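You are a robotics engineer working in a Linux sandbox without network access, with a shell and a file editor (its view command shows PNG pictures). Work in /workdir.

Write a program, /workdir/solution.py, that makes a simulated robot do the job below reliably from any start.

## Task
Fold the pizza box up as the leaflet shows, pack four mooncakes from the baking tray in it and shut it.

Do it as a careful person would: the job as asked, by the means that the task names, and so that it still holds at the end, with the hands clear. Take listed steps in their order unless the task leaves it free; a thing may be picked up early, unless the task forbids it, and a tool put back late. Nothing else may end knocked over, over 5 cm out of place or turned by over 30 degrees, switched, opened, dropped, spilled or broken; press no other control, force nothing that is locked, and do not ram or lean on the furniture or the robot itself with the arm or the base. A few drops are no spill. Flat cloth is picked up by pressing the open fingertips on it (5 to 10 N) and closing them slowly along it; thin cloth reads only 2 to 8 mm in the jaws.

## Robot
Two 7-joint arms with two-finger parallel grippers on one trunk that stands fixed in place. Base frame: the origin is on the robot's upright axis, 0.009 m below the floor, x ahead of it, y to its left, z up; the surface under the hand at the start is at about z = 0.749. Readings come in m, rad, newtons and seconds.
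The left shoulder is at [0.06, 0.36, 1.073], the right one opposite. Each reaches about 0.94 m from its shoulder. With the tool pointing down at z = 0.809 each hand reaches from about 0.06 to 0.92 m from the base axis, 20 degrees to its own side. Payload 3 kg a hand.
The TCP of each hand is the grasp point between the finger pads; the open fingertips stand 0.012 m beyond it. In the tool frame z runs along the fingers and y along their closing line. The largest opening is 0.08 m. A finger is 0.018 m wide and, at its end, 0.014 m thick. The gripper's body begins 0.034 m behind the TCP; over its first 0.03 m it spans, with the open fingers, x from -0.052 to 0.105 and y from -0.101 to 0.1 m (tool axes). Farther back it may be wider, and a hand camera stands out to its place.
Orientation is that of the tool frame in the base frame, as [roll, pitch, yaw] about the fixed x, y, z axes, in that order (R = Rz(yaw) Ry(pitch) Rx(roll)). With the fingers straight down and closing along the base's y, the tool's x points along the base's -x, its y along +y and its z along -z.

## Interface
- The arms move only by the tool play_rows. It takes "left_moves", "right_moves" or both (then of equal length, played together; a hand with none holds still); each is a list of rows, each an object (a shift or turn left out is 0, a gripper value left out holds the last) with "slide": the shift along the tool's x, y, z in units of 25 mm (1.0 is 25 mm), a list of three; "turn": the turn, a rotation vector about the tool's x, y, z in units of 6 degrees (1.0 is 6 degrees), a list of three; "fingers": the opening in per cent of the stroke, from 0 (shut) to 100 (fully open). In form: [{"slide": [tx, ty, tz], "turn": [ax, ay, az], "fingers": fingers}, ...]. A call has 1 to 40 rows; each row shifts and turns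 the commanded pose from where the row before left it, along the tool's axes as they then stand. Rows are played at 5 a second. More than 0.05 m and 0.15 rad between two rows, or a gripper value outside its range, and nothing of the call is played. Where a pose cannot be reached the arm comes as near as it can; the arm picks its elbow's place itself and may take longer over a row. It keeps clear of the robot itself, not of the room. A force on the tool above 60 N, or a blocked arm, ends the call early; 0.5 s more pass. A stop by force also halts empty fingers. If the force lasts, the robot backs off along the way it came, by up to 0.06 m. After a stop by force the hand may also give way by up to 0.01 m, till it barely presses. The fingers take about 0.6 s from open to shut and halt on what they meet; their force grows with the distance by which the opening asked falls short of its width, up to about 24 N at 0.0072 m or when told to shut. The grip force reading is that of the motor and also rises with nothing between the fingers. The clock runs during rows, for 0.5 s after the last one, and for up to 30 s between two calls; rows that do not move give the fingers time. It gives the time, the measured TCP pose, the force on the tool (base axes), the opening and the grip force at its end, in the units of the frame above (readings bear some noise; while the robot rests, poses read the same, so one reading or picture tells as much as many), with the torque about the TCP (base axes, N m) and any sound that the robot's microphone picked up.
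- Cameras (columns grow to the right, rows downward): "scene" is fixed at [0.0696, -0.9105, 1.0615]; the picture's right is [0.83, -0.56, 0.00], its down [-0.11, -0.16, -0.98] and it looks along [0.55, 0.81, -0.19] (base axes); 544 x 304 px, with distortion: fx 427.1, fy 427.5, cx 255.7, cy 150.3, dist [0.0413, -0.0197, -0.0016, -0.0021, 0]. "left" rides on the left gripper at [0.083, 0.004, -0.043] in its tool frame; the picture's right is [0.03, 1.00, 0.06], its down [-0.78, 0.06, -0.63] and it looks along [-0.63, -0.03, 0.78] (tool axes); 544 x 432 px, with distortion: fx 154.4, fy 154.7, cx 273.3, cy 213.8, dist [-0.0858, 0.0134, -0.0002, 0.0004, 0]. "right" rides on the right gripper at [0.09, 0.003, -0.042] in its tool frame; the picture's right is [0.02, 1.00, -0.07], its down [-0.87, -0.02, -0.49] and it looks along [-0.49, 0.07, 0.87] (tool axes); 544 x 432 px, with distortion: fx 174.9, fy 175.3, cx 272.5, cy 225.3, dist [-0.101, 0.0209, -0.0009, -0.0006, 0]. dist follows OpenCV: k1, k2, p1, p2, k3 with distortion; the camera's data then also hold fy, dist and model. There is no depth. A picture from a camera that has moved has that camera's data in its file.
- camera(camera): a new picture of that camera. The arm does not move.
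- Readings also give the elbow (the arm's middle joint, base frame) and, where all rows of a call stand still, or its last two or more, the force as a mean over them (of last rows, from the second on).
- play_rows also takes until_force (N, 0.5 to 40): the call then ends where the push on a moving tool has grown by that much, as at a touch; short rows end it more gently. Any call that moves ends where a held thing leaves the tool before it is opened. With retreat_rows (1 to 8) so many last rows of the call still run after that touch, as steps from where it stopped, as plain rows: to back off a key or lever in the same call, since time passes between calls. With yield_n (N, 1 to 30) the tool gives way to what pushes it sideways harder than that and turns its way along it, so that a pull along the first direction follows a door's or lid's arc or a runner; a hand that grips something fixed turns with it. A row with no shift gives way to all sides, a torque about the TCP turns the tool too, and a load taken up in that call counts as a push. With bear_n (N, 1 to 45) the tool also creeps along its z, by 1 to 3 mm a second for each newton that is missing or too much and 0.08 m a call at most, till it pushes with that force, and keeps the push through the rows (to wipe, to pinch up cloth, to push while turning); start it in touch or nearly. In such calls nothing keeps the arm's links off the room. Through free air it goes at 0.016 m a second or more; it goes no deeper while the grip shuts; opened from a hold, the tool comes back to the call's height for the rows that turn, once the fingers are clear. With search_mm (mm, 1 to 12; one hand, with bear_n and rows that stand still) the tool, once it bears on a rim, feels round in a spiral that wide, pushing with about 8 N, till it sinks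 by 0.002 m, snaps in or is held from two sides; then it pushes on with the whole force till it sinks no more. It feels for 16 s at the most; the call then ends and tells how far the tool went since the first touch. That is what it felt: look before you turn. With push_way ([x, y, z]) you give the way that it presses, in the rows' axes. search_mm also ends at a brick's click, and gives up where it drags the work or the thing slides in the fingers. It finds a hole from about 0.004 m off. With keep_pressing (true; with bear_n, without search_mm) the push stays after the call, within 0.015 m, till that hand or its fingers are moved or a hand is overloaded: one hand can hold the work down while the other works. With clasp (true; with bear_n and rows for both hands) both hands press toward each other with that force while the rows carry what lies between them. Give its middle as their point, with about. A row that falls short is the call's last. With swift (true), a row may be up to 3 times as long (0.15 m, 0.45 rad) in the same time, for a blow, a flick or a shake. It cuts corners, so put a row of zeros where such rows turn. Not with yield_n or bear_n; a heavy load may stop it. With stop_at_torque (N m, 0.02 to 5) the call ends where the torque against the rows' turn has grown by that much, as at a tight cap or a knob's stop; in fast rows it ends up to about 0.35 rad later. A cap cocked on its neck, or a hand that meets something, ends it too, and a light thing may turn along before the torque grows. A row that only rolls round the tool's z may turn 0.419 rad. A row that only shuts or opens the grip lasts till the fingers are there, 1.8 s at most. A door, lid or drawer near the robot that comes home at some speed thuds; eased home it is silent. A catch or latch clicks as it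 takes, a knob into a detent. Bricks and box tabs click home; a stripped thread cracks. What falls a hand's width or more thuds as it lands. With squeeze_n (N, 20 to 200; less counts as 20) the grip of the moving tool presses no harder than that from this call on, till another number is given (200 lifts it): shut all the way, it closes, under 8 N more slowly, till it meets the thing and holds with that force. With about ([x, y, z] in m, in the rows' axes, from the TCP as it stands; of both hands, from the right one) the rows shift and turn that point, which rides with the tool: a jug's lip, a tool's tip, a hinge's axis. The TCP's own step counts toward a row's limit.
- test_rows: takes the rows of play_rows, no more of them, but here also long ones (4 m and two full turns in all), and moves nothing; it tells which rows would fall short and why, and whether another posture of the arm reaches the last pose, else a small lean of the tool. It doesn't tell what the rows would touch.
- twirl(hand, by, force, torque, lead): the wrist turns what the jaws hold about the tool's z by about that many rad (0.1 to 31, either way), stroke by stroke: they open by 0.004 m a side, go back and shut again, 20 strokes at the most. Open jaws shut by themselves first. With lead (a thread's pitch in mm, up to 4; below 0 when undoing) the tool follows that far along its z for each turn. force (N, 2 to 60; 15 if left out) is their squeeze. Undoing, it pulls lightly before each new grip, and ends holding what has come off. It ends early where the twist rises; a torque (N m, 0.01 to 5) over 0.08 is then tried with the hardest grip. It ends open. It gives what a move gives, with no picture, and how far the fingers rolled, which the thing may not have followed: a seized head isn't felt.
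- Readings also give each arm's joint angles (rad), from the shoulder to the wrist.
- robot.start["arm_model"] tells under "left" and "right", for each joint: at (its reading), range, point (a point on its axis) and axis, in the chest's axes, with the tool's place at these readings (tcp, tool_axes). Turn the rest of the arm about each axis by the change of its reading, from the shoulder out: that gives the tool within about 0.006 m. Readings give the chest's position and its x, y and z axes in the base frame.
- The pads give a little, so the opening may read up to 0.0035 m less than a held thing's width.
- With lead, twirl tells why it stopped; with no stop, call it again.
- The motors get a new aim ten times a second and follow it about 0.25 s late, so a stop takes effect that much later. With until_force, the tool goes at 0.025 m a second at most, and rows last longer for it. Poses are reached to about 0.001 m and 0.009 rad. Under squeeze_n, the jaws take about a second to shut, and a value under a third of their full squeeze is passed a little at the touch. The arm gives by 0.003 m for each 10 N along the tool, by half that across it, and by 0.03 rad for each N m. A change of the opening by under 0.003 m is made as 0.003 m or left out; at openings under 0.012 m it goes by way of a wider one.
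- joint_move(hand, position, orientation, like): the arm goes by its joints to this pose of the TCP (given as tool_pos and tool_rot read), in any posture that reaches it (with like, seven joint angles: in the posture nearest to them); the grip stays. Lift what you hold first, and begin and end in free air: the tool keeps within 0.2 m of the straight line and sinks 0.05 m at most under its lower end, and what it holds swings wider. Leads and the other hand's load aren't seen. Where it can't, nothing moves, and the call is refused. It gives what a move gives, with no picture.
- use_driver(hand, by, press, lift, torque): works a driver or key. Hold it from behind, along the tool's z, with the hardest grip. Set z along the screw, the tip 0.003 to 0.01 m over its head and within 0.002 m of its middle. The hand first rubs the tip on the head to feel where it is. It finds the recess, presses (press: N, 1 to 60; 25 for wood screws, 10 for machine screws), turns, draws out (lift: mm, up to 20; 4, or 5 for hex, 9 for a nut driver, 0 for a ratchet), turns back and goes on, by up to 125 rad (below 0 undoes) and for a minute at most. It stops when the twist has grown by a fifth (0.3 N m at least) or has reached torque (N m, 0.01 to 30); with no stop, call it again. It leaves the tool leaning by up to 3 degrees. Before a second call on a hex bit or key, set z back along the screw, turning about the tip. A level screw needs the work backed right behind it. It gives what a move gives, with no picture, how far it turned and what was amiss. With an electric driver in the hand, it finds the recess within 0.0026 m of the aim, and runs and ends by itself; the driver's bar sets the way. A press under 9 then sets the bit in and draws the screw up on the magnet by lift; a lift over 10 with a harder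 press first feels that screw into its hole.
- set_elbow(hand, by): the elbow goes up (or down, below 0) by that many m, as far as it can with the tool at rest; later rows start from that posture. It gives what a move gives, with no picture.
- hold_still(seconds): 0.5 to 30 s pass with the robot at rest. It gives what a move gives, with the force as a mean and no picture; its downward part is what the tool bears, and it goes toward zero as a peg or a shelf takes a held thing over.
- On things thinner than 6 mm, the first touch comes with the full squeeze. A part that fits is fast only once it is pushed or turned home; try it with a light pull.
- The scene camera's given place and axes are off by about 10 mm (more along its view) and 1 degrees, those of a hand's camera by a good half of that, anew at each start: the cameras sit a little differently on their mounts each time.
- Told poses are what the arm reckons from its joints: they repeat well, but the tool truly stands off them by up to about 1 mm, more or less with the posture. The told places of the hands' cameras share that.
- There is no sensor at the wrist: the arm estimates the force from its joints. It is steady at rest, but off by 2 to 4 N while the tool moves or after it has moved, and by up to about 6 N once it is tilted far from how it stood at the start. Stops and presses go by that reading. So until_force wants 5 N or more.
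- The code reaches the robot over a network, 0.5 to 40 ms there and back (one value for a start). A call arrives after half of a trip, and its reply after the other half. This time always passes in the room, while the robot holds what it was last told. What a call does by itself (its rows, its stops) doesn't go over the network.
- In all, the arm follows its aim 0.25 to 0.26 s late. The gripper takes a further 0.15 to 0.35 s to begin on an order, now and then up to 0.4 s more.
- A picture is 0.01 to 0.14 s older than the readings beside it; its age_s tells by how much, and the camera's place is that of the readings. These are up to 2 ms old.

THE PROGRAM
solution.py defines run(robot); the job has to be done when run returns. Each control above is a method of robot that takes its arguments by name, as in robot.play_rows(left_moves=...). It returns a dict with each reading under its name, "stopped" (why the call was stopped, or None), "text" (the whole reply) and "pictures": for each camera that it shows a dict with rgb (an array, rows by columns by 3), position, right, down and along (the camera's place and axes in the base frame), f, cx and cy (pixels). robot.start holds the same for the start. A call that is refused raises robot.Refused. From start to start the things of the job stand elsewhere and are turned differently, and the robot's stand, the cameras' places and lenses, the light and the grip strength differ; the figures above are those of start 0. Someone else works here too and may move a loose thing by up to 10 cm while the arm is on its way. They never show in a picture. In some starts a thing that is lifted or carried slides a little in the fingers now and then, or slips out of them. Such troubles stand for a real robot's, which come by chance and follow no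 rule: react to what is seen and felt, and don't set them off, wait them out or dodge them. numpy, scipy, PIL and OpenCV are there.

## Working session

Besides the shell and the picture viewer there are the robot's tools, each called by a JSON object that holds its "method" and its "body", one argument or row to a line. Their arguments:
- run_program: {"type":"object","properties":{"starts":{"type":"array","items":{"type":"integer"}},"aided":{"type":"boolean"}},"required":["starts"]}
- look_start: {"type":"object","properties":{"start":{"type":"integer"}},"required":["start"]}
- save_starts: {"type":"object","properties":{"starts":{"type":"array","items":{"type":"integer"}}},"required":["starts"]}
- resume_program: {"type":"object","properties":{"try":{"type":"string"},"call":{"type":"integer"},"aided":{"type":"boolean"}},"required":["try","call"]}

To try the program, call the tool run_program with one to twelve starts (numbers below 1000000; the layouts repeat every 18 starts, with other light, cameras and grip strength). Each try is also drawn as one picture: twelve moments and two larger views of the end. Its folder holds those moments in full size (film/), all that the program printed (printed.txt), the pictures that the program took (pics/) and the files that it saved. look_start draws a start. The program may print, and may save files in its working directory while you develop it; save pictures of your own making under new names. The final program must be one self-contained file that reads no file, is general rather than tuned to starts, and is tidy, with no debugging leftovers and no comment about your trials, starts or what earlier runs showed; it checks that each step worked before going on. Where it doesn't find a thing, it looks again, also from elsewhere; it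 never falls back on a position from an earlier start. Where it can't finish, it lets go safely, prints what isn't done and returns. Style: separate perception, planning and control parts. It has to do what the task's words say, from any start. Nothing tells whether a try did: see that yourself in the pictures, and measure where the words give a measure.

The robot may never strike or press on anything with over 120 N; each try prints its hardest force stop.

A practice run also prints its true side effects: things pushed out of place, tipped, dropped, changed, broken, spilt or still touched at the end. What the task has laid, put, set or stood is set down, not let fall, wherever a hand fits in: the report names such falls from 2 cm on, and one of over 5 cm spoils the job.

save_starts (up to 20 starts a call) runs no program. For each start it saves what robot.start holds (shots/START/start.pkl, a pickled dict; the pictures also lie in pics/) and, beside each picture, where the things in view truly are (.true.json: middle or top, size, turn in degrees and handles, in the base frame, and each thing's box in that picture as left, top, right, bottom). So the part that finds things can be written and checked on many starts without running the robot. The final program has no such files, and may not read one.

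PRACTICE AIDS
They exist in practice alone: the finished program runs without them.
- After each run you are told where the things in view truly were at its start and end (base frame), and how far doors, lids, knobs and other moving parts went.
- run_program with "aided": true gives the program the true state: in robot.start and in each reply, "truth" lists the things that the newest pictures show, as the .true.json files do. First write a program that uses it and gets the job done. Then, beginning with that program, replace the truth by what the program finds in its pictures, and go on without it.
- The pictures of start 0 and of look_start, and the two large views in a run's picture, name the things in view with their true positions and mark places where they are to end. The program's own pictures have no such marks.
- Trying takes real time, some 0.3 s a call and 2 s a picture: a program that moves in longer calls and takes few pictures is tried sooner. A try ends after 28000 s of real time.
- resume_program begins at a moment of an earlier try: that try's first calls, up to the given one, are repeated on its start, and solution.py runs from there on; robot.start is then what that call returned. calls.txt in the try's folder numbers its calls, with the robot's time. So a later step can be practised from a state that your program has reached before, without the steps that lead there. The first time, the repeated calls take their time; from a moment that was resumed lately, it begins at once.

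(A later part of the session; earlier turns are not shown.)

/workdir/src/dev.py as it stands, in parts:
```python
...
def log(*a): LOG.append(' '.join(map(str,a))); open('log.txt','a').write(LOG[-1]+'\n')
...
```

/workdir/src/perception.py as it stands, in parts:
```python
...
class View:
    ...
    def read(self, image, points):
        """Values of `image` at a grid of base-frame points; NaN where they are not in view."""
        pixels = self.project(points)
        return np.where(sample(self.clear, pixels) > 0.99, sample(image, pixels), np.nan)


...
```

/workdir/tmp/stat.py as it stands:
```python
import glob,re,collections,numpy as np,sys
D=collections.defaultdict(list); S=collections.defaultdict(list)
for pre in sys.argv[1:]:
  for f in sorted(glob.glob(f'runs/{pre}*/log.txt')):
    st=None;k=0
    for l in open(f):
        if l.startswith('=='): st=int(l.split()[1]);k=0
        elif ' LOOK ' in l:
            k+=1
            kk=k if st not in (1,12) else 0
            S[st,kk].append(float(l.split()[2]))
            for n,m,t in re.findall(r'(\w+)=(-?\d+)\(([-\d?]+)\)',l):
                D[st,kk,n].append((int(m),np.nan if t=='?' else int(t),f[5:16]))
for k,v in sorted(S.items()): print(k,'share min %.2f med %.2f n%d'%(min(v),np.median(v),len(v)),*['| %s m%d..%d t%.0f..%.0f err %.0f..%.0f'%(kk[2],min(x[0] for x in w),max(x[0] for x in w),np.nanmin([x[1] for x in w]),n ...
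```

{"method": "run_program", "body": {
  "starts": [65,66,67,68,69,70],
  "aided": true
}}

```text
start 65: the program ran to its end; ended at 776 s after 458 calls; force stops 1, the hardest at 93 N; side effects: none; picture: runs/101_start65/film.png
truly, at the start (base frame, m): pizza box middle [0.61, -0.244, 0.737], turned 172.0 degrees; mooncake middle [0.558, 0.172, 0.75], turned 142.0 degrees; pizza box inside top [0.61, -0.246, 0.738], turned 172.0 degrees; mooncake middle [0.592, 0.224, 0.75], turned -109.0 degrees; mooncake middle [0.679, 0.225, 0.75], turned -88.0 degrees; mooncake middle [0.65, 0.153, 0.75], turned -26.0 degrees; baking tray middle [0.623, 0.182, 0.741], turned 158.0 degrees; pizza box right side middle [0.506, -0.229, 0.737], turned to 0.0 degrees (shut 90.0, open 0.0); pizza box right front ear middle [0.522, -0.118, 0.737], turned to -0.0 degrees (shut 90.0, open 0.0); pizza box front wall middle [0.626, -0.135, 0.737], turned to -0.0 degrees (shut 90.0, open 0.0); pizza box wall top middle [0.63, -0.108, 0.737], turned to -0.0 degrees (shut 90.0, open 0.0); pizza box right back ear middle [0.49, -0.338, 0.737], turned to 0.0 degrees (shut 90.0, open 0.0); pizza box inner wall middle [0.634, -0.081, 0.737], turned to 0.0 degrees (shut 90.0, open 0.0); pizza box back wall middle [0.594, -0.354, 0.737], turned to -0.0 degrees (shut 90.0, open 0.0); pizza box left side middle [0.715, -0.26, 0.737], turned to 0.0 degrees (shut 90.0, open 0.0); pizza box left front ear middle [0.731, -0.148, 0.737], turned to -0.0 degrees (shut 90.0, open 0.0)
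truly, at the end (base frame, m): pizza box wall top middle [0.54, -0.112, 0.785], turned to 88.9 degrees (shut 90.0, open 0.0); pizza box lid middle [0.532, -0.201, 0.782], turned to 92.5 degrees (shut 90.0, open 0.0); pizza box right lid wing middle [0.457, -0.192, 0.764], turned to 95.9 degrees (shut 90.0, open 0.0); pizza box lid flap middle [0.539, -0.12, 0.761], turned to 87.4 degrees (shut 90.0, open 0.0); pizza box inner wall middle [0.539, -0.116, 0.761], turned to 90.3 degrees (shut 90.0, open 0.0); pizza box right side middle [0.452, -0.189, 0.761], turned to 90.5 degrees (shut 90.0, open 0.0); pizza box front wall middle [0.54, -0.109, 0.761], turned to 89.4 degrees (shut 90.0, open 0.0); pizza box back wall middle [0.525, -0.282, 0.761], turned to 88.9 degrees (shut 90.0, open 0.0); pizza box left side middle [0.614, -0.202, 0.761], turned to 89.3 degrees (shut 90.0, open 0.0); baking tray middle [0.624, 0.182, 0.741], turned 158.0 degrees
truly, parts that move: pizza box right side turns from 90 (shut) to 0 (open) degrees: 0 at the start, 0 to 138.6 on the way, 90.5 at the end; pizza box right front ear turns from 90 (shut) to 0 (open) degrees: -0 at the start, -5.8 to 140.8 on the way, 89.6 at the end; pizza box front wall turns from 90 (shut) to 0 (open) degrees: -0 at the start, -0 to 90.7 on the way, 89.4 at the end; pizza box wall top turns from 90 (shut) to 0 (open) degrees: -0 at the start, -0 to 92.1 on the way, 88.9 at the end; pizza box right back ear turns from 90 (shut) to 0 (open) degrees: 0 at the start, -6 to 158.4 on the way, 89.5 at the end; pizza box inner wall turns from 90 (shut) to 0 (open) degrees: 0 at the start, 0 to 108.9 on the way, 90.3 at the end; pizza box back wall turns from 90 (shut) to 0 (open) degrees: -0 at the start, -0.5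 to 90.5 on the way, 88.9 at the end; pizza box left side turns from 90 (shut) to 0 (open) degrees: 0 at the start, 0 to 97.8 on the way, 89.3 at the end
done 458 LOOK 1.00 #1,-1,1 y-0 BW=88(89) LID=93(92)

start 66: the program ran to its end; ended at 751 s after 439 calls; force stops 0; side effects: none; picture: runs/101_start66/film.png
truly, at the start (base frame, m): pizza box middle [0.549, -0.17, 0.736], turned -159.0 degrees; mooncake middle [0.648, 0.081, 0.749], turned -164.0 degrees; pizza box inside top [0.549, -0.171, 0.738], turned -159.0 degrees; mooncake middle [0.596, 0.189, 0.749], turned 63.0 degrees; mooncake middle [0.697, 0.206, 0.749], turned 19.0 degrees; mooncake middle [0.559, 0.13, 0.749], turned 106.0 degrees; pizza box right side middle [0.45, -0.208, 0.736], turned to 0.0 degrees (shut 90.0, open 0.0); baking tray middle [0.632, 0.159, 0.741], turned 164.0 degrees; pizza box right back ear middle [0.491, -0.311, 0.736], turned to 0.0 degrees (shut 90.0, open 0.0); pizza box back wall middle [0.589, -0.273, 0.736], turned to -0.0 degrees (shut 90.0, open 0.0); pizza box right front ear middle [0.409, -0.104, 0.736], turned to -0.0 degrees (shut 90.0, open 0.0); pizza box front wall middle [0.508, -0.067, 0.736], turned to -0.0 degrees (shut 90.0, open 0.0); pizza box wall top middle [0.498, -0.041, 0.736], turned to -0.0 degrees (shut 90.0, open 0.0); pizza box right lid wing middle [0.54, -0.409, 0.736], turned to 0.0 degrees (shut 90.0, open 0.0); pizza box left side middle [0.647, -0.131, 0.736], turned to 0.0 degrees (shut 90.0, open 0.0); pizza box lid middle [0.627, -0.371, 0.736], turned to 0.0 degrees (shut 90.0, open 0.0)
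truly, at the end (base frame, m): pizza box wall top middle [0.526, -0.115, 0.784], turned to 89.8 degrees (shut 90.0, open 0.0); pizza box lid middle [0.537, -0.203, 0.783], turned to 90.9 degrees (shut 90.0, open 0.0); pizza box right lid wing middle [0.462, -0.209, 0.764], turned to 96.7 degrees (shut 90.0, open 0.0); pizza box lid flap middle [0.527, -0.122, 0.762], turned to 89.3 degrees (shut 90.0, open 0.0); pizza box right side middle [0.455, -0.207, 0.76], turned to 90.0 degrees (shut 90.0, open 0.0); pizza box inner wall middle [0.527, -0.119, 0.761], turned to 89.4 degrees (shut 90.0, open 0.0); pizza box front wall middle [0.526, -0.112, 0.76], turned to 89.4 degrees (shut 90.0, open 0.0); pizza box back wall middle [0.547, -0.284, 0.76], turned to 90.0 degrees (shut 90.0, open 0.0); pizza box left side middle [0.617, -0.188, 0.76], turned to 89.2 degrees (shut 90.0, open 0.0); baking tray middle [0.632, 0.159, 0.741], turned 164.0 degrees; box leaflet middle [0.941, -0.18, 0.867], turned -90.0 degrees
truly, parts that move: pizza box right side turns from 90 (shut) to 0 (open) degrees: 0 at the start, 0 to 140.3 on the way, 90 at the end; pizza box right back ear turns from 90 (shut) to 0 (open) degrees: 0 at the start, -8.9 to 157.6 on the way, 89.6 at the end; pizza box back wall turns from 90 (shut) to 0 (open) degrees: -0 at the start, -0.3 to 90.5 on the way, 90 at the end; pizza box right front ear turns from 90 (shut) to 0 (open) degrees: -0 at the start, -8.7 to 140 on the way, 89.6 at the end; pizza box front wall turns from 90 (shut) to 0 (open) degrees: -0 at the start, -0 to 90.6 on the way, 89.4 at the end; pizza box wall top turns from 90 (shut) to 0 (open) degrees: -0 at the start, -0 to 96.4 on the way, 89.8 at the end; pizza box right lid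 wing turns from 90 (shut) to 0 (open) degrees: 0 at the start, 0 to 162.8 on the way, 96.7 at the end; pizza box left side turns from 90 (shut) to 0 (open) degrees: 0 at the start, 0 to 97.6 on the way, 89.2 at the end
done 439 LOOK 1.00 #1,0,1 y0 BW=88(90) LID=94(91)

start 67: the program ran to its end; ended at 769 s after 454 calls; force stops 0; side effects: none; picture: runs/101_start67/film.png
truly, at the start (base frame, m): pizza box middle [0.489, -0.173, 0.746], turned 174.0 degrees; mooncake middle [0.572, 0.177, 0.759], turned -54.0 degrees; pizza box inside top [0.488, -0.175, 0.747], turned 174.0 degrees; mooncake middle [0.525, 0.084, 0.759], turned -26.0 degrees; mooncake middle [0.614, 0.039, 0.759], turned -72.0 degrees; mooncake middle [0.623, 0.116, 0.759], turned -98.0 degrees; baking tray middle [0.586, 0.112, 0.751], turned -20.0 degrees; pizza box left back ear middle [0.581, -0.294, 0.746], turned to 0.0 degrees (shut 90.0, open 0.0); box leaflet middle [0.848, -0.337, 0.877], turned -111.0 degrees; pizza box left side middle [0.594, -0.185, 0.746], turned to 0.0 degrees (shut 90.0, open 0.0); pizza box left lid wing middle [0.559, -0.402, 0.746], turned to 0.0 degrees (shut 90.0, open 0.0); pizza box back wall middle [0.476, -0.283, 0.746], turned to -0.0 degrees (shut 90.0, open 0.0); pizza box lid middle [0.465, -0.388, 0.746], turned to 0.0 degrees (shut 90.0, open 0.0); pizza box left front ear middle [0.606, -0.073, 0.746], turned to -0.0 degrees (shut 90.0, open 0.0); pizza box inner wall middle [0.507, -0.009, 0.746], turned to 0.0 degrees (shut 90.0, open 0.0); pizza box wall top middle [0.504, -0.036, 0.746], turned to -0.0 degrees (shut 90.0, open 0.0)
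truly, at the end (base frame, m): pizza box wall top middle [0.468, -0.156, 0.794], turned to 88.6 degrees (shut 90.0, open 0.0); pizza box lid middle [0.481, -0.245, 0.791], turned to 94.2 degrees (shut 90.0, open 0.0); pizza box right lid wing middle [0.406, -0.254, 0.773], turned to 95.1 degrees (shut 90.0, open 0.0); pizza box right side middle [0.4, -0.251, 0.77], turned to 90.5 degrees (shut 90.0, open 0.0); pizza box inner wall middle [0.468, -0.16, 0.771], turned to 90.6 degrees (shut 90.0, open 0.0); pizza box lid flap middle [0.469, -0.164, 0.769], turned to 85.4 degrees (shut 90.0, open 0.0); pizza box front wall middle [0.467, -0.153, 0.77], turned to 89.4 degrees (shut 90.0, open 0.0); pizza box back wall middle [0.493, -0.325, 0.77], turned to 87.5 degrees (shut 90.0, open 0.0); pizza box left side middle [0.561, -0.226, 0.77], turned to 89.4 degrees (shut 90.0, open 0.0); box leaflet middle [0.848, -0.337, 0.877], turned -111.0 degrees; baking tray middle [0.586, 0.112, 0.751], turned -20.0 degrees
truly, parts that move: pizza box left back ear turns from 90 (shut) to 0 (open) degrees: 0 at the start, 0 to 156.5 on the way, 89.6 at the end; pizza box left side turns from 90 (shut) to 0 (open) degrees: 0 at the start, -0.1 to 97.8 on the way, 89.4 at the end; pizza box left lid wing turns from 90 (shut) to 0 (open) degrees: 0 at the start, 0 to 160.1 on the way, 95 at the end; pizza box back wall turns from 90 (shut) to 0 (open) degrees: -0 at the start, -0.4 to 90.5 on the way, 87.5 at the end; pizza box lid turns from 90 (shut) to 0 (open) degrees: 0 at the start, -6.6 to 94.2 on the way, 94.2 at the end; pizza box left front ear turns from 90 (shut) to 0 (open) degrees: -0 at the start, -0 to 136.6 on the way, 89.6 at the end; pizza box inner wall turns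 from 90 (shut) to 0 (open) degrees: 0 at the start, 0 to 99.6 on the way, 90.6 at the end; pizza box wall top turns from 90 (shut) to 0 (open) degrees: -0 at the start, -0 to 91 on the way, 88.6 at the end
done 454 LOOK 0.99 #1,-1,1 y-1 BW=86(88) LID=93(94)

start 68: the program ran to its end; ended at 768 s after 461 calls; force stops 0; side effects: none; picture: runs/101_start68/film.png
truly, at the start (base frame, m): pizza box middle [0.641, -0.21, 0.741], turned 149.0 degrees; mooncake middle [0.538, 0.224, 0.755], turned -105.0 degrees; pizza box inside top [0.64, -0.212, 0.743], turned 149.0 degrees; mooncake middle [0.621, 0.114, 0.755], turned -56.0 degrees; mooncake middle [0.654, 0.172, 0.755], turned 60.0 degrees; mooncake middle [0.545, 0.114, 0.755], turned -53.0 degrees; pizza box back wall middle [0.584, -0.305, 0.741], turned to -0.0 degrees (shut 90.0, open 0.0); pizza box left back ear middle [0.674, -0.359, 0.741], turned to 0.0 degrees (shut 90.0, open 0.0); pizza box left side middle [0.731, -0.265, 0.741], turned to 0.0 degrees (shut 90.0, open 0.0); pizza box right back ear middle [0.494, -0.25, 0.741], turned to 0.0 degrees (shut 90.0, open 0.0); pizza box right side middle [0.55, -0.156, 0.741], turned to 0.0 degrees (shut 90.0, open 0.0); baking tray middle [0.589, 0.157, 0.745], turned -106.0 degrees; pizza box lid middle [0.529, -0.396, 0.741], turned to 0.0 degrees (shut 90.0, open 0.0); pizza box left lid wing middle [0.609, -0.448, 0.741], turned to 0.0 degrees (shut 90.0, open 0.0); pizza box front wall middle [0.698, -0.116, 0.741], turned to -0.0 degrees (shut 90.0, open 0.0); pizza box left front ear middle [0.789, -0.169, 0.741], turned to -0.0 degrees (shut 90.0, open 0.0)
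truly, at the end (base frame, m): pizza box inside top [0.534, -0.195, 0.743], turned 170.0 degrees; pizza box wall top middle [0.549, -0.111, 0.79], turned to 82.3 degrees (shut 90.0, open 0.0); pizza box lid middle [0.533, -0.201, 0.787], turned to 93.7 degrees (shut 90.0, open 0.0); pizza box right lid wing middle [0.459, -0.185, 0.769], turned to 94.4 degrees (shut 90.0, open 0.0); pizza box right side middle [0.455, -0.179, 0.765], turned to 90.5 degrees (shut 90.0, open 0.0); pizza box lid flap middle [0.548, -0.12, 0.766], turned to 86.0 degrees (shut 90.0, open 0.0); pizza box inner wall middle [0.548, -0.115, 0.766], turned to 96.7 degrees (shut 90.0, open 0.0); pizza box front wall middle [0.55, -0.108, 0.765], turned to 89.5 degrees (shut 90.0, open 0.0); pizza box back wall middle [0.519, -0.28, 0.765], turned to 87.5 degrees (shut 90.0, open 0.0); pizza box right back ear middle [0.466, -0.266, 0.765], turned to 89.5 degrees (shut 90.0, open 0.0); pizza box left side middle [0.615, -0.208, 0.765], turned to 89.4 degrees (shut 90.0, open 0.0); baking tray middle [0.589, 0.157, 0.745], turned -106.0 degrees
truly, parts that move: pizza box back wall turns from 90 (shut) to 0 (open) degrees: -0 at the start, -0.7 to 90.5 on the way, 87.5 at the end; pizza box left back ear turns from 90 (shut) to 0 (open) degrees: 0 at the start, 0 to 158.5 on the way, 89.5 at the end; pizza box left side turns from 90 (shut) to 0 (open) degrees: 0 at the start, 0 to 98.5 on the way, 89.4 at the end; pizza box right back ear turns from 90 (shut) to 0 (open) degrees: 0 at the start, -6 to 157.1 on the way, 89.5 at the end; pizza box right side turns from 90 (shut) to 0 (open) degrees: 0 at the start, 0 to 138.6 on the way, 90.5 at the end; pizza box lid turns from 90 (shut) to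 0 (open) degrees: 0 at the start, -1.7 to 93.7 on the way, 93.7 at the end; pizza box left lid wing turns from 90 (shut) to 0 (open) degrees: 0 at the start, 0 to 158.7 on the way, 94.1 at the end; pizza box front wall turns from 90 (shut) to 0 (open) degrees: -0 at the start, -0 to 90.9 on the way, 89.5 at the end
done 461 LOOK 1.00 #1,0,1 y-0 BW=86(88) LID=92(94)

start 69: the program ran to its end; ended at 784 s after 467 calls; force stops 0; side effects: none; picture: runs/101_start69/film.png
truly, at the start (base frame, m): pizza box middle [0.459, -0.28, 0.74], turned 167.0 degrees; mooncake middle [0.383, 0.006, 0.754], turned 45.0 degrees; pizza box inside top [0.458, -0.281, 0.742], turned 167.0 degrees; mooncake middle [0.483, 0.022, 0.754], turned -43.0 degrees; mooncake middle [0.364, 0.099, 0.754], turned 12.0 degrees; mooncake middle [0.438, 0.097, 0.754], turned 51.0 degrees; pizza box left side middle [0.562, -0.304, 0.74], turned to 0.0 degrees (shut 90.0, open 0.0); pizza box front wall middle [0.484, -0.172, 0.74], turned to -0.0 degrees (shut 90.0, open 0.0); pizza box back wall middle [0.433, -0.387, 0.74], turned to -0.0 degrees (shut 90.0, open 0.0); pizza box left front ear middle [0.587, -0.194, 0.74], turned to -0.0 degrees (shut 90.0, open 0.0); pizza box wall top middle [0.49, -0.145, 0.74], turned to -0.0 degrees (shut 90.0, open 0.0); pizza box right side middle [0.356, -0.255, 0.74], turned to 0.0 degrees (shut 90.0, open 0.0); pizza box left back ear middle [0.536, -0.411, 0.74], turned to 0.0 degrees (shut 90.0, open 0.0); pizza box inner wall middle [0.496, -0.119, 0.74], turned to 0.0 degrees (shut 90.0, open 0.0); pizza box right front ear middle [0.382, -0.146, 0.74], turned to -0.0 degrees (shut 90.0, open 0.0); pizza box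 right back ear middle [0.331, -0.363, 0.74], turned to 0.0 degrees (shut 90.0, open 0.0)
truly, at the end (base frame, m): pizza box middle [0.522, -0.208, 0.74], turned 164.0 degrees; pizza box wall top middle [0.544, -0.127, 0.788], turned to 88.3 degrees (shut 90.0, open 0.0); pizza box lid middle [0.52, -0.215, 0.785], turned to 94.5 degrees (shut 90.0, open 0.0); pizza box right lid wing middle [0.448, -0.192, 0.767], turned to 95.2 degrees (shut 90.0, open 0.0); pizza box right side middle [0.444, -0.186, 0.764], turned to 90.6 degrees (shut 90.0, open 0.0); pizza box inner wall middle [0.543, -0.131, 0.765], turned to 90.9 degrees (shut 90.0, open 0.0); pizza box lid flap middle [0.542, -0.135, 0.763], turned to 85.2 degrees (shut 90.0, open 0.0); pizza box front wall middle [0.545, -0.124, 0.764], turned to 89.4 degrees (shut 90.0, open 0.0); pizza box back wall middle [0.498, -0.292, 0.764], turned to 87.5 degrees (shut 90.0, open 0.0); pizza box left side middle [0.601, -0.23, 0.764], turned to 89.6 degrees (shut 90.0, open 0.0); baking tray middle [0.426, 0.062, 0.745], turned 100.0 degrees; box leaflet middle [0.832, -0.152, 0.871], turned -76.0 degrees
truly, parts that move: pizza box left side turns from 90 (shut) to 0 (open) degrees: 0 at the start, 0 to 98.9 on the way, 89.6 at the end; pizza box front wall turns from 90 (shut) to 0 (open) degrees: -0 at the start, -0 to 90.8 on the way, 89.4 at the end; pizza box back wall turns from 90 (shut) to 0 (open) degrees: -0 at the start, -0.3 to 90.5 on the way, 87.5 at the end; pizza box left front ear turns from 90 (shut) to 0 (open) degrees: -0 at the start, -0 to 139.6 on the way, 89.6 at the end; pizza box wall top turns from 90 (shut) to 0 (open) degrees: -0 at the start, -0 to 96.4 on the way, 88.3 at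 the end; pizza box right side turns from 90 (shut) to 0 (open) degrees: 0 at the start, 0 to 138.6 on the way, 90.6 at the end; pizza box left back ear turns from 90 (shut) to 0 (open) degrees: 0 at the start, 0 to 156.7 on the way, 89.5 at the end; pizza box inner wall turns from 90 (shut) to 0 (open) degrees: 0 at the start, 0 to 108.7 on the way, 90.9 at the end
done 467 LOOK 1.00 #1,-0,1 y-1 BW=86(88) LID=92(94)

start 70: the program ran to its end; ended at 751 s after 440 calls; force stops 0; side effects: none; picture: runs/101_start70/film.png
truly, at the start (base frame, m): pizza box middle [0.491, -0.081, 0.75], turned 171.0 degrees; mooncake middle [0.617, 0.208, 0.764], turned 54.0 degrees; pizza box inside top [0.49, -0.083, 0.751], turned 171.0 degrees; mooncake middle [0.537, 0.237, 0.764], turned -169.0 degrees; mooncake middle [0.64, 0.281, 0.764], turned 94.0 degrees; mooncake middle [0.565, 0.328, 0.764], turned -151.0 degrees; pizza box back wall middle [0.474, -0.191, 0.75], turned to -0.0 degrees (shut 90.0, open 0.0); pizza box left back ear middle [0.578, -0.206, 0.75], turned to 0.0 degrees (shut 90.0, open 0.0); pizza box left side middle [0.595, -0.097, 0.75], turned to 0.0 degrees (shut 90.0, open 0.0); pizza box right back ear middle [0.37, -0.174, 0.75], turned to 0.0 degrees (shut 90.0, open 0.0); pizza box right side middle [0.386, -0.065, 0.75], turned to 0.0 degrees (shut 90.0, open 0.0); baking tray middle [0.586, 0.26, 0.754], turned 59.0 degrees; pizza box lid middle [0.458, -0.295, 0.75], turned to 0.0 degrees (shut 90.0, open 0.0); pizza box front wall middle [0.508, 0.028, 0.75], turned to -0.0 degrees (shut 90.0, open 0.0); pizza box left lid wing middle [0.552, -0.313, 0.75], turned to 0.0 degrees (shut 90.0, open 0.0);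 pizza box right lid wing middle [0.363, -0.283, 0.75], turned to 0.0 degrees (shut 90.0, open 0.0)
truly, at the end (base frame, m): pizza box wall top middle [0.529, -0.109, 0.798], turned to 89.0 degrees (shut 90.0, open 0.0); pizza box lid middle [0.546, -0.198, 0.796], turned to 94.0 degrees (shut 90.0, open 0.0); pizza box right lid wing middle [0.471, -0.21, 0.777], turned to 93.0 degrees (shut 90.0, open 0.0); pizza box right side middle [0.465, -0.207, 0.774], turned to 90.9 degrees (shut 90.0, open 0.0); pizza box lid flap middle [0.53, -0.117, 0.774], turned to 85.7 degrees (shut 90.0, open 0.0); pizza box inner wall middle [0.529, -0.113, 0.774], turned to 90.2 degrees (shut 90.0, open 0.0); pizza box front wall middle [0.528, -0.106, 0.774], turned to 89.4 degrees (shut 90.0, open 0.0); pizza box back wall middle [0.562, -0.277, 0.774], turned to 87.5 degrees (shut 90.0, open 0.0); pizza box left side middle [0.625, -0.175, 0.774], turned to 89.5 degrees (shut 90.0, open 0.0); box leaflet middle [0.879, -0.048, 0.881], turned -89.0 degrees
truly, parts that move: pizza box back wall turns from 90 (shut) to 0 (open) degrees: -0 at the start, -0.8 to 90.5 on the way, 87.5 at the end; pizza box left back ear turns from 90 (shut) to 0 (open) degrees: 0 at the start, 0 to 155.8 on the way, 89.4 at the end; pizza box left side turns from 90 (shut) to 0 (open) degrees: 0 at the start, 0 to 97 on the way, 89.5 at the end; pizza box right back ear turns from 90 (shut) to 0 (open) degrees: 0 at the start, -3.9 to 156.2 on the way, 89.5 at the end; pizza box right side turns from 90 (shut) to 0 (open) degrees: 0 at the start, 0 to 137.8 on the way, 90.9 at the end; pizza box lid turns from 90 (shut) to 0 (open) degrees: 0 at the start, -2.7 to 94 on the way, 94 at the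 end; pizza box front wall turns from 90 (shut) to 0 (open) degrees: -0 at the start, -0 to 90.8 on the way, 89.4 at the end; pizza box left lid wing turns from 90 (shut) to 0 (open) degrees: 0 at the start, 0 to 157.6 on the way, 93.2 at the end
done 440 LOOK 1.00 #-1,1,1 y-0 BW=86(88) LID=93(94)
```

```bash
cd /workdir; grep -H "MISSED\|FAILED" runs/101*/log.txt | cut -c1-200; grep -n -B4 -A3 "passed its limit\|hardest" runs/101_start65/log.txt | cut -c1-330 | head -14; ./q -W ignore tmp/stat.py 101; grep -h COVER runs/101*/log.txt | awk '{k=$2" "($3~/^-?[0-9]/?"":$3)" "($4~/^-?[0-9]/?"":$4); a[k]=a[k]" "$NF} END{for(k in a) print k":"a[k]}'; ./lk 101_start68 5 6
```

```text
129-152 l -83,10,13 e -1.1,0.4,-0.1 F 1,-1,0 w19 #1,-0,1 y-0 t0 LS89 RS88 LFE90 RFE90 FW90 WT76 IW103
130-153 l -83,10,13 e 0.0,0.0,0.0 F 1,0,-1 w9.2/50.2 #1,-0,1 y-0 t0 LS89 RS89 LFE90 RFE90 FW90 WT77 IW104 stopped in row 3 (left hand): the held thing left the tool; the commanded pose is now the measured one
131-154 l -83,11,11 e 1.0,1.2,23.3 F -12,-20,44 w9.2/50.0 #1,-0,1 y-0 t0 LS90 RS89 LFE90 RFE90 FW90 WT77 IW103
132-155 wait #2,-0,1 y-0 t0 LS90 RS89 LFE90 RFE90 FW90 WT78 IW103
133:156 l -81,12,4 e 0.0,0.0,0.0 F -0,-0,1 w15 #1,-0,1 y-0 t0 LS90 RS90 LFE90 RFE90 FW89 WT92 IW87 heard: click, click stops so far: 1, the hardest at 93 N stopped in row 1 (left hand): the force on the tool passed its limit at 93 N (the readings are from after the stop); the commanded pose is now the mea
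134:157 l -80,13,4 e 3.2,2.3,14.3 F 0,-3,24 w19 #1,-0,1 y-0 t0 LS90 RS90 LFE90 RFE90 FW89 WT92 IW87 stops so far: 1, the hardest at 93 N
135:158 l -83,13,5 e 0.3,2.5,14.7 F -6,-7,26 w9.2/50.3 #1,-0,1 y-0 t0 LS90 RS90 LFE90 RFE90 FW90 WT92 IW89 stops so far: 1, the hardest at 93 N
136-159 wait #1,-0,1 y-0 t0 LS90 RS90 LFE90 RFE90 FW90 WT92 IW89
137:160 l -83,13,5 e 0.7,2.6,14.5 F -1,0,1 w16 #1,-0,1 y-0 t0 LS90 RS90 LFE90 RFE90 FW89 WT91 IW88 stops so far: 1, the hardest at 93 N
138:161 l -83,10,12 e 0.2,-0.1,-0.6 F 0,-0,-1 w16 #1,-0,1 y-0 t0 LS89 RS90 LFE90 RFE90 FW89 WT91 IW88 stops so far: 1, the hardest at 93 N
139:162 l -83,10,12 e 0.2,-0.2,-0.9 F 1,1,-0 w9.3/49.8 #1,-0,1 y-0 t0 LS89 RS90 LFE90 RFE90 FW90 WT91 IW90 stops so far: 1, the hardest at 93 N
140:163 l -83,10,12 e 0.3,-0.2,0.9 F -0,-1,2 w9.3/50.4 #1,-0,1 y-0 t0 LS89 RS90 LFE90 RFE90 FW90 WT91 IW90 stops so far: 1, the hardest at 93 N
141:164 r 53,82,17 e 0.7,0.8,2.7 F -2,-2,0 w30 #1,-0,1 y-0 t0  stops so far: 1, the hardest at 93 N
142:165 r 63,81,72 e 0.3,-0.1,2.2 F -1,1,-1 w30 #1,-0,1 y-0 t0  stops so far: 1, the hardest at 93 N
(1, 0) share min 0.87 med 0.98 n18
(2, 1) share min 0.88 med 0.94 n6 | LS m15..19 t20..20 err -5..-1 | RS m63..63 t63..63 err 0..0 | BW m0..1 t0..0 err 0..1 | FW m0..1 t1..1 err -1..0
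(2, 2) share min 0.87 med 0.98 n6 | RS m78..82 t81..82 err -1..0 | RFE m-1..0 t-1..-1 err 0..1
(3, 1) share min 0.80 med 0.94 n6 | RFE m76..77 t76..77 err -1..1 | RS m74..78 t77..78 err -3..1
(3, 2) share min 0.78 med 0.90 n6 | LFE m77..78 t76..77 err 0..2 | RS m74..77 t77..78 err -2..0
(4, 1) share min 0.75 med 0.82 n6 | FW m42..44 t42..43 err -1..2 | WT m5..8 t4..5 err 0..4 | IW m8..9 t9..10 err -2..0 | RS m74..77 t75..76 err -1..1
(6, 1) share min 0.91 med 0.94 n6 | LBE m0..1 t1..1 err -1..0
(6, 2) share min 0.94 med 0.97 n6 | LBE m86..87 t87..88 err -1..0
(6, 3) share min 0.98 med 0.98 n6 | RBE m-3..-1 tnan..nan err nan..nan
(6, 4) share min 0.97 med 0.99 n6 | RBE m86..88 tnan..nan err nan..nan
(7, 1) share min 0.80 med 0.87 n6 | BW m29..34 t32..32 err -3..1 | LW m48..51 tnan..nan err nan..nan | LID m-1..4 tnan..nan err nan..nan
(8, 1) share min 0.85 med 0.88 n6 | BW m29..34 t32..33 err -3..1 | LID m-1..3 tnan..nan err nan..nan
(8, 2) share min 0.89 med 0.91 n6 | RW m48..50 tnan..nan err nan..nan | BW m28..33 t30..33 err -4..0 | LID m-2..3 tnan..nan err nan..nan
(9, 1) share min 0.90 med 0.94 n6 | BW m28..32 t30..33 err -4..-1 | LID m-2..3 tnan..nan err nan..nan
(9, 2) share min 0.90 med 0.92 n6 | FL m47..50 tnan..nan err nan..nan | BW m27..31 t29..30 err -2..1 | LID m-1..3 tnan..nan err nan..nan
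(9, 3) share min 0.91 med 0.93 n6 | BW m27..30 t29..30 err -2..0 | LID m-1..3 tnan..nan err nan..nan
(9, 4) share min 0.94 med 0.96 n6 | BW m0..1 tnan..nan err nan..nan | FL m52..57 t52..54 err -1..4 | LW m52..53 tnan..nan err nan..nan | RW m50..52 t50..50 err 0..2
(10, 1) share min 0.97 med 0.98 n6 | BW m1..2 tnan..nan err nan..nan | LW m50..52 t50..51 err 0..2 | RW m50..52 tnan..nan err nan..nan
(10, 2) share min 0.95 med 0.98 n6 | LW m94..95 t94..95 err 0..0 | BW m0..1 tnan..nan err nan..nan
(10, 3) share min 0.93 med 0.96 n6 | BW m0..1 tnan..nan err nan..nan | LW m93..96 tnan..nan err nan..nan | RW m50..51 t50..50 err 0..1
(10, 4) share min 0.92 med 0.94 n6 | RW m93..97 t93..97 err 0..0 | BW m0..1 tnan..nan err nan..nan
(11, 1) share min 0.85 med 0.95 n6 | BW m36..40 t39..40 err -4..0 | LID m0..4 tnan..nan err nan..nan
(12, 0) share min 0.61 med 0.96 n55 | BW m36..40 t39..40 err -4..0
(13, 1) share min 0.89 med 0.93 n6 | BW m36..40 tnan..nan err nan..nan | LID m-1..4 tnan..nan err nan..nan
(14, 1) share min 0.99 med 1.00 n6 | BW m86..88 t88..90 err -2..-1 | LID m92..94 t91..94 err -2..3
flap  : -485 -307 -422 -360 -345 -252
back  : -7962 -41566 -6006 -7830 -41570 -6231 -8192 -43721 -6242 -7611 -34026 -6210 -6308 -33676 -4895 -5279 -22452 -4009
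near side : -2318 -3157 -3311 -2388 -2461 -2596
near back ear: -1442 -1372 -1171 -1056 -1132 -865
near wing : -418 -3110 -399 -2913 -390 -2823 -351 -2779 -346 -2209 -295 -1868
near front ear: -1467 -1875 -2851 -1449 -1139 -2003
far front ear: -921 -1294 -1333 -970 -1175 -1278
far wing : -141 -2876 -136 -2683 -138 -3054 -147 -2633 -103 -2155 -71 -1717
front  : -10844 -14804 -16821 -11765 -10662 -26492
far back ear: -605 -468 -499 -587 -365 -407
== 5 lock the inner wall 142 [ 527.5 -285.8 -100.2]
143 l -207,10,38 e -0.3,0.5,0.5 F -2,-1,0 w50 #-1,0,2 t1 RS76 LFE86 RFE77 FW42 WT5 IW9
144 l -119,10,71 e -0.8,-0.1,-0.2 F -2,-2,0 w50 #0,1,2 t1 RS76 FW83 WT7 IW10
145 l -78,10,63 e -0.5,0.4,1.7 F -6,-0,4 w50 #3,0,1 RS80 LFE98 RFE96 WT38 IW41
146 l -77,11,26 e 1.2,0.6,2.9 F 0,-1,5 w50 #2,-0,1 RFE93 WT90 IW44
147 l -75,10,24 e 0.4,-0.0,2.2 F 0,0,5 w28.5/4.1 #0,-0,1 WT95 IW48
149 l -76,12,4 e 1.4,1.6,11.4 F -5,-7,21 w27.2/1.4 #0,1,1 y-1 WT96 IW62
150 wait #0,1,1 y-1 WT96 IW61
151 l -77,9,11 e 0.1,-0.9,-2.1 F 3,4,-4 w33.0/2.5 #-3,-1,4 t1 WT94 IW58
152 l -82,10,10 e 0.5,-0.2,-2.6 F 3,3,-2 w33.0/1.8 #-4,-1,5 y-1 t2 WT94 IW64
153 l -81,10,11 e 1.0,0.2,-1.7 F 2,4,-1 w21.8/27.8 #-4,-0,5 y-1 t2 WT87 IW77 
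154 l -83,10,13 e -1.0,-0.1,-0.7 F -2,-1,-4 w9.3/27.6 #0,-0,5 t2 WT72 IW109 
155 l -83,10,13 e -1.0,-0.0,-0.7 F -2,-1,-4 w9.3/27.5 #0,-0,5 t2 WT71 IW109 
156 l -82,11,14 e -0.4,0.6,0.3 F -2,0,1 w19 #-1,-1,3 t1 WT70 IW108
157 l -82,11,14 e -0.4,0.6,0.4 F -2,0,1 w14 #-1,-1,3 t1 WT70 IW108
158 l -82,11,14 e -0.4,0.6,0.4 F -2,0,1 w19 #-1,-1,3 t1 WT70 IW108
159 l -83,10,15 e 0.0,0.0,0.0 F -4,-1,2 w10.2/3.3 #0,-0,3 t1 WT70 IW109 stopped in row 3 (left hand): the held thing left the tool
160 l -82,13,7 e 1.7,2.5,18.6 F -8,-9,32 w10.9/5.2 #1,-0,1 WT70 IW108
161 wait #1,1,1 y-1 WT70 IW108
162 l -80,13,7 e 3.1,2.8,18.6 F -7,-9,30 w15 #1,1,1 y-1 WT69 IW109
163 l -81,13,7 e 2.6,2.8,16.6 F -6,-7,27 w15 #1,1,1 y-1 WT70 IW108
164 l -82,13,7 e 1.7,3.1,16.7 F -8,-7,28 w9.9/27.4 #2,1,1 y-1 WT70 IW109
165 wait #2,1,2 y-1 WT79 IW101
166 l -83,13,6 e 0.4,2.8,16.0 F 0,0,2 w16 #0,-0,1 WT80 IW99
167 l -83,10,12 e 0.3,0.1,-0.9 F -2,2,-0 w16 #0,-0,1 WT83 IW96 heard: click, click
168 l -83,10,12 e 0.2,0.0,-1.0 F -3,0,0 w9.3/28.0 #1,-0,1 WT83 IW97
169 l -83,10,12 e 0.3,0.1,0.8 F -4,-0,3 w9.3/27.8 #1,-0,1 WT83 IW97
170 r 52,81,17 e 0.9,0.6,3.2 F -3,1,1 w30 #1,-0,1 
171 r 62,81,73 e 0.9,0.7,3.9 F -3,-0,1 w30 #1,-0,1 
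== 6 fold the back ears in 171 [ 527.5 -285.8 -100.2]
```

```bash
cd /workdir; ./lk 101_start65 5 6 | head -22; for d in runs/09[458]* runs/101*; do s=$(grep -n "== . lock" $d/log.txt | cut -d' ' -f2); [ -n "$s" ] && echo $d $(sed -n "/== $s /,/== $((s+1)) /p" $d/log.txt | python3 -c "
import sys,re
L=sys.stdin.read().split('\n'); F=[]; out=[]
for i,l in enumerate(L):
    m=re.search(r' l .* e \S+,(\S+) F (\S+) (w\S+).*WT(\d+)',l)
    if m and i>11 and (float(m[1])>8 or 'click' in l): out.append('%s:%s%s'%(m[2].split(',')[2],m[4],'*'*l.count('click')))
    if m: last=m
print(*out,'end',last[3],last[4])"); done
```

```text
== 5 lock the inner wall 138 [ 516.6 -260.4 -105.5]
139 l -206,10,37 e 0.1,0.0,-0.6 F 0,-2,1 w50 #-0,-1,1 LFE86 RFE77 FW42 WT5 IW9
140 l -119,10,71 e -0.2,-0.1,0.0 F -2,-2,-0 w50 #1,-0,1 RS73 RFE87 FW82 WT8 IW11
141 l -79,11,63 e -0.7,0.5,2.2 F -3,-2,3 w49 #1,-1,1 y1 RS80 LFE92 RFE104 WT53 IW24
142 l -77,10,25 e 1.2,0.4,2.0 F 0,1,3 w50 #2,-1,1 y1 RS87 RFE92 WT65 IW72
143 l -74,10,24 e 1.0,0.1,2.0 F -2,-1,3 w28.3/2.3 #1,-0,1 RS87 WT64 IW82
145 l -75,11,5 e 2.2,0.9,11.5 F -1,-9,22 w28 #1,-0,1 WT90 IW68
146 wait #1,-0,1 WT90 IW68
147 l -77,9,10 e -0.3,-0.6,-2.6 F 3,2,-4 w32.2/1.5 #-2,-2,3 t1 WT80 IW74
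148 l -83,10,11 e -0.7,-0.4,-2.4 F 3,1,-4 w32.2/1.7 #-2,-1,3 t1 WT80 IW82
149 l -83,10,12 e -0.8,-0.3,-0.6 F 0,-1,-5 w9.9/50.0 #-0,-1,4 t2 WT70 IW109
150 l -83,10,13 e -1.1,0.4,-0.2 F 1,-1,0 w19 #1,-1,1 WT76 IW103
151 l -83,10,13 e -1.2,0.4,-0.1 F 1,-1,0 w15 #1,-0,1 WT76 IW103
152 l -83,10,13 e -1.1,0.4,-0.1 F 1,-1,0 w19 #1,-0,1 WT76 IW103
153 l -83,10,13 e 0.0,0.0,0.0 F 1,0,-1 w9.2/50.2 #1,-0,1 WT77 IW104 stopped in row 3 (left hand): the held thing left the tool; th
154 l -83,11,11 e 1.0,1.2,23.3 F -12,-20,44 w9.2/50.0 #1,-0,1 WT77 IW103
155 wait #2,-0,1 WT78 IW103
156 l -81,12,4 e 0.0,0.0,0.0 F -0,-0,1 w15 #1,-0,1 WT92 IW87 heard: click, click stops so far: 1, the hardest at 93 N stopped in r
157 l -80,13,4 e 3.2,2.3,14.3 F 0,-3,24 w19 #1,-0,1 WT92 IW87 stops so far: 1, the hardest at 93 N
158 l -83,13,5 e 0.3,2.5,14.7 F -6,-7,26 w9.2/50.3 #1,-0,1 WT92 IW89 stops so far: 1, the hardest at 93 N
159 wait #1,-0,1 WT92 IW89
160 l -83,13,5 e 0.7,2.6,14.5 F -1,0,1 w16 #1,-0,1 WT91 IW88 stops so far: 1, the hardest at 93 N
runs/094_start26 32:82** 3:85 25:89 27:91 3:90 end w9.2/57.8 90
runs/094_start30 34:70 34:69 30:69 30:70 26:88** end w9.3/27.2 88
runs/094_start42 28:85** 26:90 23:90 21:91 0:90 end w9.2/51.3 91
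runs/094_start48 -6:79** 30:90 2:90 24:90 25:91 2:90 end w9.4/54.0 90
runs/094_start49 31:85** 1:89 26:89 26:91 0:90 end w9.3/44.4 90
runs/094_start50 30:89** 1:89 22:89 23:91 2:90 end w9.2/37.6 90
runs/094_start51 0:81** 30:90 29:90 25:90 25:92 -0:91 end w9.4/38.8 91
runs/095_start52 32:90** 30:90 27:90 27:91 2:90 end w9.4/46.3 91
runs/095_start53 4:81** 30:90 0:90 26:90 27:91 0:91 end w9.2/59.9 91
runs/095_start55 end w38 72
runs/095_start56 31:88** 0:89 22:89 21:90 1:89 end w9.4/68.5 90
runs/095_start57 32:91** -1:90 26:90 27:91 -1:90 end w9.4/28.0 90
runs/095_start58 0:82** 27:90 -0:90 20:90 21:91 0:90 end w9.4/62.7 91
runs/095_start59 -1:80** 33:90 2:90 28:90 29:91 1:91 end w9.5/22.6 91
runs/095_start60 1:81** 28:89 27:89 23:89 23:91 22:91 end w9.4/55.3 91
runs/095_start61 -0:81** 30:90 0:90 27:90 27:92 1:91 end w9.3/28.3 91
runs/095_start63 30:90** 1:88 24:89 23:90 2:89 end w9.3/33.2 89
runs/095_start64 28:88** -4:89 24:89 22:91 0:90 end w9.3/66.2 90
runs/098_start54 33:90** 31:90 28:90 26:92 1:91 end w9.4/57.2 91
runs/098_start57 30:91** 1:90 26:90 25:90 -1:90 end w9.4/27.9 90
runs/098_start58 -0:82** 26:90 26:90 24:90 25:91 -1:90 end w9.4/62.0 91
runs/101_start65 44:77 1:92** 24:92 26:92 1:91 end w9.3/50.4 91
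runs/101_start66 -1:81** 31:90 0:90 26:90 25:91 25:91 end w9.3/45.6 92
runs/101_start67 32:86 3:89 28:89 28:91 3:90 end w9.4/50.8 91
runs/101_start68 32:70 30:69 27:70 28:70 2:80 -0:83** end w9.3/27.8 83
runs/101_start69 29:89** 27:90 23:90 22:91 0:90 end w9.6/25.2 90
runs/101_start70 -0:81** 27:90 -2:90 23:90 25:92 -2:91 end w9.5/42.8 91
```

```bash
cd /workdir && cat > tmp/ls.py <<'EOF'
import sys,re,glob
for pre in sys.argv[1:]:
  for f in sorted(glob.glob(f'runs/{pre}*/log.txt')):
    t=open(f).read(); m=re.search(r'== \d+ lock.*?(?=\n==|\Z)',t,re.S)
    if not m: continue
    L=[l for l in m[0].split('\n') if re.match(r'\d+ (l|wait) ',l)]
    out=[];on=0
    for i,l in enumerate(L):
        g=re.search(r' l \S+,(\S+) e \S+,(\S+) F \S+,(\S+) (w\S+).*WT(\d+)',l)
        if not g:
            continue
        if i>=9: out.append('%s%s:%s%s'%('z%sF%s'%(g[1],g[3]) if float(g[2])>8 else '',g[4] if '/' in g[4] else '',g[5],'*'*l.count('click')))
    print(f[5:16],*out)
EOF
python3 tmp/ls.py 094 095 098 101 | cut -c1-260
```

```text
094_start26 w33.0/2.5:90 w21.2/58.2:86 w9.0/58.2:70 w9.0/57.9:69 w19.1/0.9:70 w14.5/1.0:70 w18.5/1.2:70 w9.5/3.2:70 z5F32w10.3/7.0:82** z6F3:85 z5F25:89 z4F27w9.2/58.5:91 z5F3:90 :90 w9.2/58.1:90 w9.2/57.8:90
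094_start30 w32.8/3.0:90 w22.1/27.0:87 w9.3/26.6:71 w9.3/27.1:70 :70 :70 :70 w10.2/13.4:70 z7F34w11.0/3.2:70 z7F34:69 z7F30:69 z7F30w10.3/27.0:70 z5F26:88** :88 w9.3/27.0:88 w9.3/27.2:88
094_start42 w32.9/2.3:93 w8.9/51.0:67 w19.2/1.4:71 w14.9/3.0:72 :73 w9.5/4.2:71 z5F28w9.7/5.8:85** z4F26:90 z4F23:90 z5F21w9.2/51.0:91 z5F0:90 :90 w9.2/51.0:91 w9.2/51.3:91
094_start48 w32.6/3.8:92 w20.0/54.3:82 w9.2/53.5:79** w9.2/54.5:79 :79 :79 :79 :80 z5F30w9.7/5.1:90 z5F2:90 z5F24:90 z5F25w9.2/53.5:91 z5F2:90 :90 w9.4/53.8:90 w9.4/54.0:90
094_start49 w32.8/2.7:81 w17.5/44.0:77 w9.2/43.7:75 w9.2/44.1:75 :75 :76 :76 w9.5/3.6:77 z6F31w10.1/6.4:85** z6F1:89 z5F26:89 z5F26w9.3/44.3:91 z6F0:90 :90 w9.3/43.3:90 w9.3/44.4:90
094_start50 w32.0/0.9:79 w9.2/38.1:76 :76 :76 :76 w9.6/3.6:78 z5F30w10.6/5.3:89** z5F1:89 z4F22:89 z4F23w9.2/38.3:91 z4F2:90 :90 w9.2/37.6:90 w9.2/37.6:90
094_start51 w32.7/1.7:96 w9.2/38.7:73 :78 :78 :79 w9.7/3.9:81** z5F30w10.3/5.5:90 z5F29:90 z5F25:90 z5F25w9.3/39.0:92 z5F-0:91 :91 w9.4/38.9:91 w9.4/38.8:91
095_start52 w31.9/1.5:95 w17.5/46.1:78 w9.4/45.9:76 w9.2/45.7:76 :76 :77 :78 w9.5/4.5:79 z5F32w9.7/5.4:90** z5F30:90 z5F27:90 z5F27w9.4/45.9:91 z5F2:90 :90 w9.4/46.1:91 w9.4/46.3:91
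095_start53 w32.3/1.7:94 w9.2/60.2:78 :78 :79 :79 w9.9/5.0:81** z5F30w9.7/5.2:90 z5F0:90 z5F26:90 z5F27w9.2/60.1:91 z5F0:91 :91 w9.2/59.8:91 w9.2/59.9:91
095_start55
095_start56 w32.3/1.6:95 w9.2/67.6:71 :70 :70 :70 w9.5/5.9:76 z5F31w9.9/8.2:88** z5F0:89 z5F22:89 z5F21w9.2/67.5:90 z5F1:89 :89 w9.4/67.7:89 w9.4/68.5:90
095_start57 w32.8/1.6:70 w9.4/28.1:72 :72 :73 :73 w10.5/0.8:74 z4F32w9.7/0.8:91** z4F-1:90 z4F26:90 z4F27w9.4/28.0:91 z4F-1:90 :90 w9.4/28.0:90 w9.4/28.0:90
095_start58 w32.2/2.0:95 w9.1/62.1:72 :78 :78 :79 w9.6/5.7:82** z4F27w9.8/6.7:90 z4F-0:90 z4F20:90 z4F21w9.2/61.9:91 z4F0:90 :90 w9.4/62.9:91 w9.4/62.7:91
095_start59 w32.5/1.7:95 w19.6/23.4:82 w9.5/24.0:80** w9.5/23.1:80 :80 :80 :80 w10.1/2.6:80 z5F33w10.9/3.9:90 z5F2:90 z4F28:90 z4F29w9.5/23.2:91 z4F1:91 :91 w9.5/22.5:91 w9.5/22.6:91
095_start60 w32.8/2.6:94 w9.2/55.1:72 :78 :78 :79 w10.1/2.0:81** z5F28w10.6/6.4:89 z4F27:89 z4F23:89 z5F23w9.2/54.2:91 z4F22:91 :91 w9.4/55.4:91 w9.4/55.3:91
095_start61 w32.9/1.6:94 w9.3/28.0:74 :78 :78 :79 w10.1/2.7:81** z5F30w10.4/3.4:90 z4F0:90 z4F27:90 z4F27w9.3/27.7:92 z5F1:91 :91 w9.3/27.9:91 w9.3/28.3:91
095_start63 w31.7/0.9:74 w9.3/32.9:72 :72 :72 :72 w9.6/2.3:73 z4F30w10.2/4.5:90** z4F1:88 z4F24:89 z4F23w9.3/33.1:90 z4F2:89 :89 w9.3/32.8:89 w9.3/33.2:89
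095_start64 w31.9/1.0:80 w9.2/65.6:78 :78 :78 :78 w9.5/5.6:79 z5F28w9.8/8.0:88** z5F-4:89 z5F24:89 z5F22w9.2/66.3:91 z5F0:90 :90 w9.3/66.2:90 w9.3/66.2:90
098_start54 w32.5/1.7:96 w9.2/57.1:72 :76 :77 :77 w9.5/4.5:80 z5F33w9.9/5.3:90** z5F31:90 z5F28:90 z5F26w9.2/57.0:92 z5F1:91 :91 w9.4/57.1:91 w9.4/57.2:91
098_start57 w32.4/1.2:71 w9.4/28.4:74 :74 :74 :74 w10.5/0.9:75 z4F30w9.7/3.1:91** z4F1:90 z4F26:90 z4F25w9.4/27.9:90 z4F-1:90 :90 w9.4/28.0:90 w9.4/27.9:90
098_start58 w32.5/2.2:94 w9.1/62.4:72 :78 :79 :79 w9.7/4.6:82** z4F26w9.8/5.8:90 z4F26:90 z4F24:90 z4F25w9.2/61.5:91 z4F-1:90 :90 w9.4/61.3:91 w9.4/62.0:91
101_start65 w9.9/50.0:70 :76 :76 :76 w9.2/50.2:77 z11F44w9.2/50.0:77 :92** z4F24:92 z5F26w9.2/50.3:92 z5F1:91 :91 w9.3/49.8:91 w9.3/50.4:91
101_start66 w9.3/45.8:78 :79 :80 :80 w9.6/4.1:81** z5F31w10.4/6.7:90 z5F0:90 z5F26:90 z5F25w9.3/45.9:91 z5F25:91 :91 w9.3/45.9:92 w9.3/45.6:92
101_start67 w15.3/51.4:73 w9.1/50.8:81** w9.1/50.8:81 :80 :80 :80 w9.6/4.0:81 z5F32w10.1/6.7:86 z5F3:89 z5F28:89 z5F28w9.1/51.0:91 z5F3:90 :90 w9.4/51.0:91 w9.4/50.8:91
101_start68 w21.8/27.8:87 w9.3/27.6:72 w9.3/27.5:71 :70 :70 :70 w10.2/3.3:70 z7F32w10.9/5.2:70 z7F30:69 z7F27:70 z7F28w9.9/27.4:70 z6F2:80 :83** w9.3/28.0:83 w9.3/27.8:83
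101_start69 w21.8/25.2:87 w9.2/24.9:72 w9.2/25.0:72 :70 :70 :70 w10.4/12.0:70 z5F29w10.7/4.0:89** z5F27:90 z5F23:90 z4F22w9.2/25.2:91 z5F0:90 :90 w9.6/24.3:90 w9.6/25.2:90
101_start70 w9.1/42.6:72 :78 :78 :79 w9.9/4.0:81** z3F27w9.9/5.2:90 z3F-2:90 z3F23:90 z3F25w9.1/43.1:92 z3F-2:91 :91 w9.5/43.1:91 w9.5/42.8:91
```

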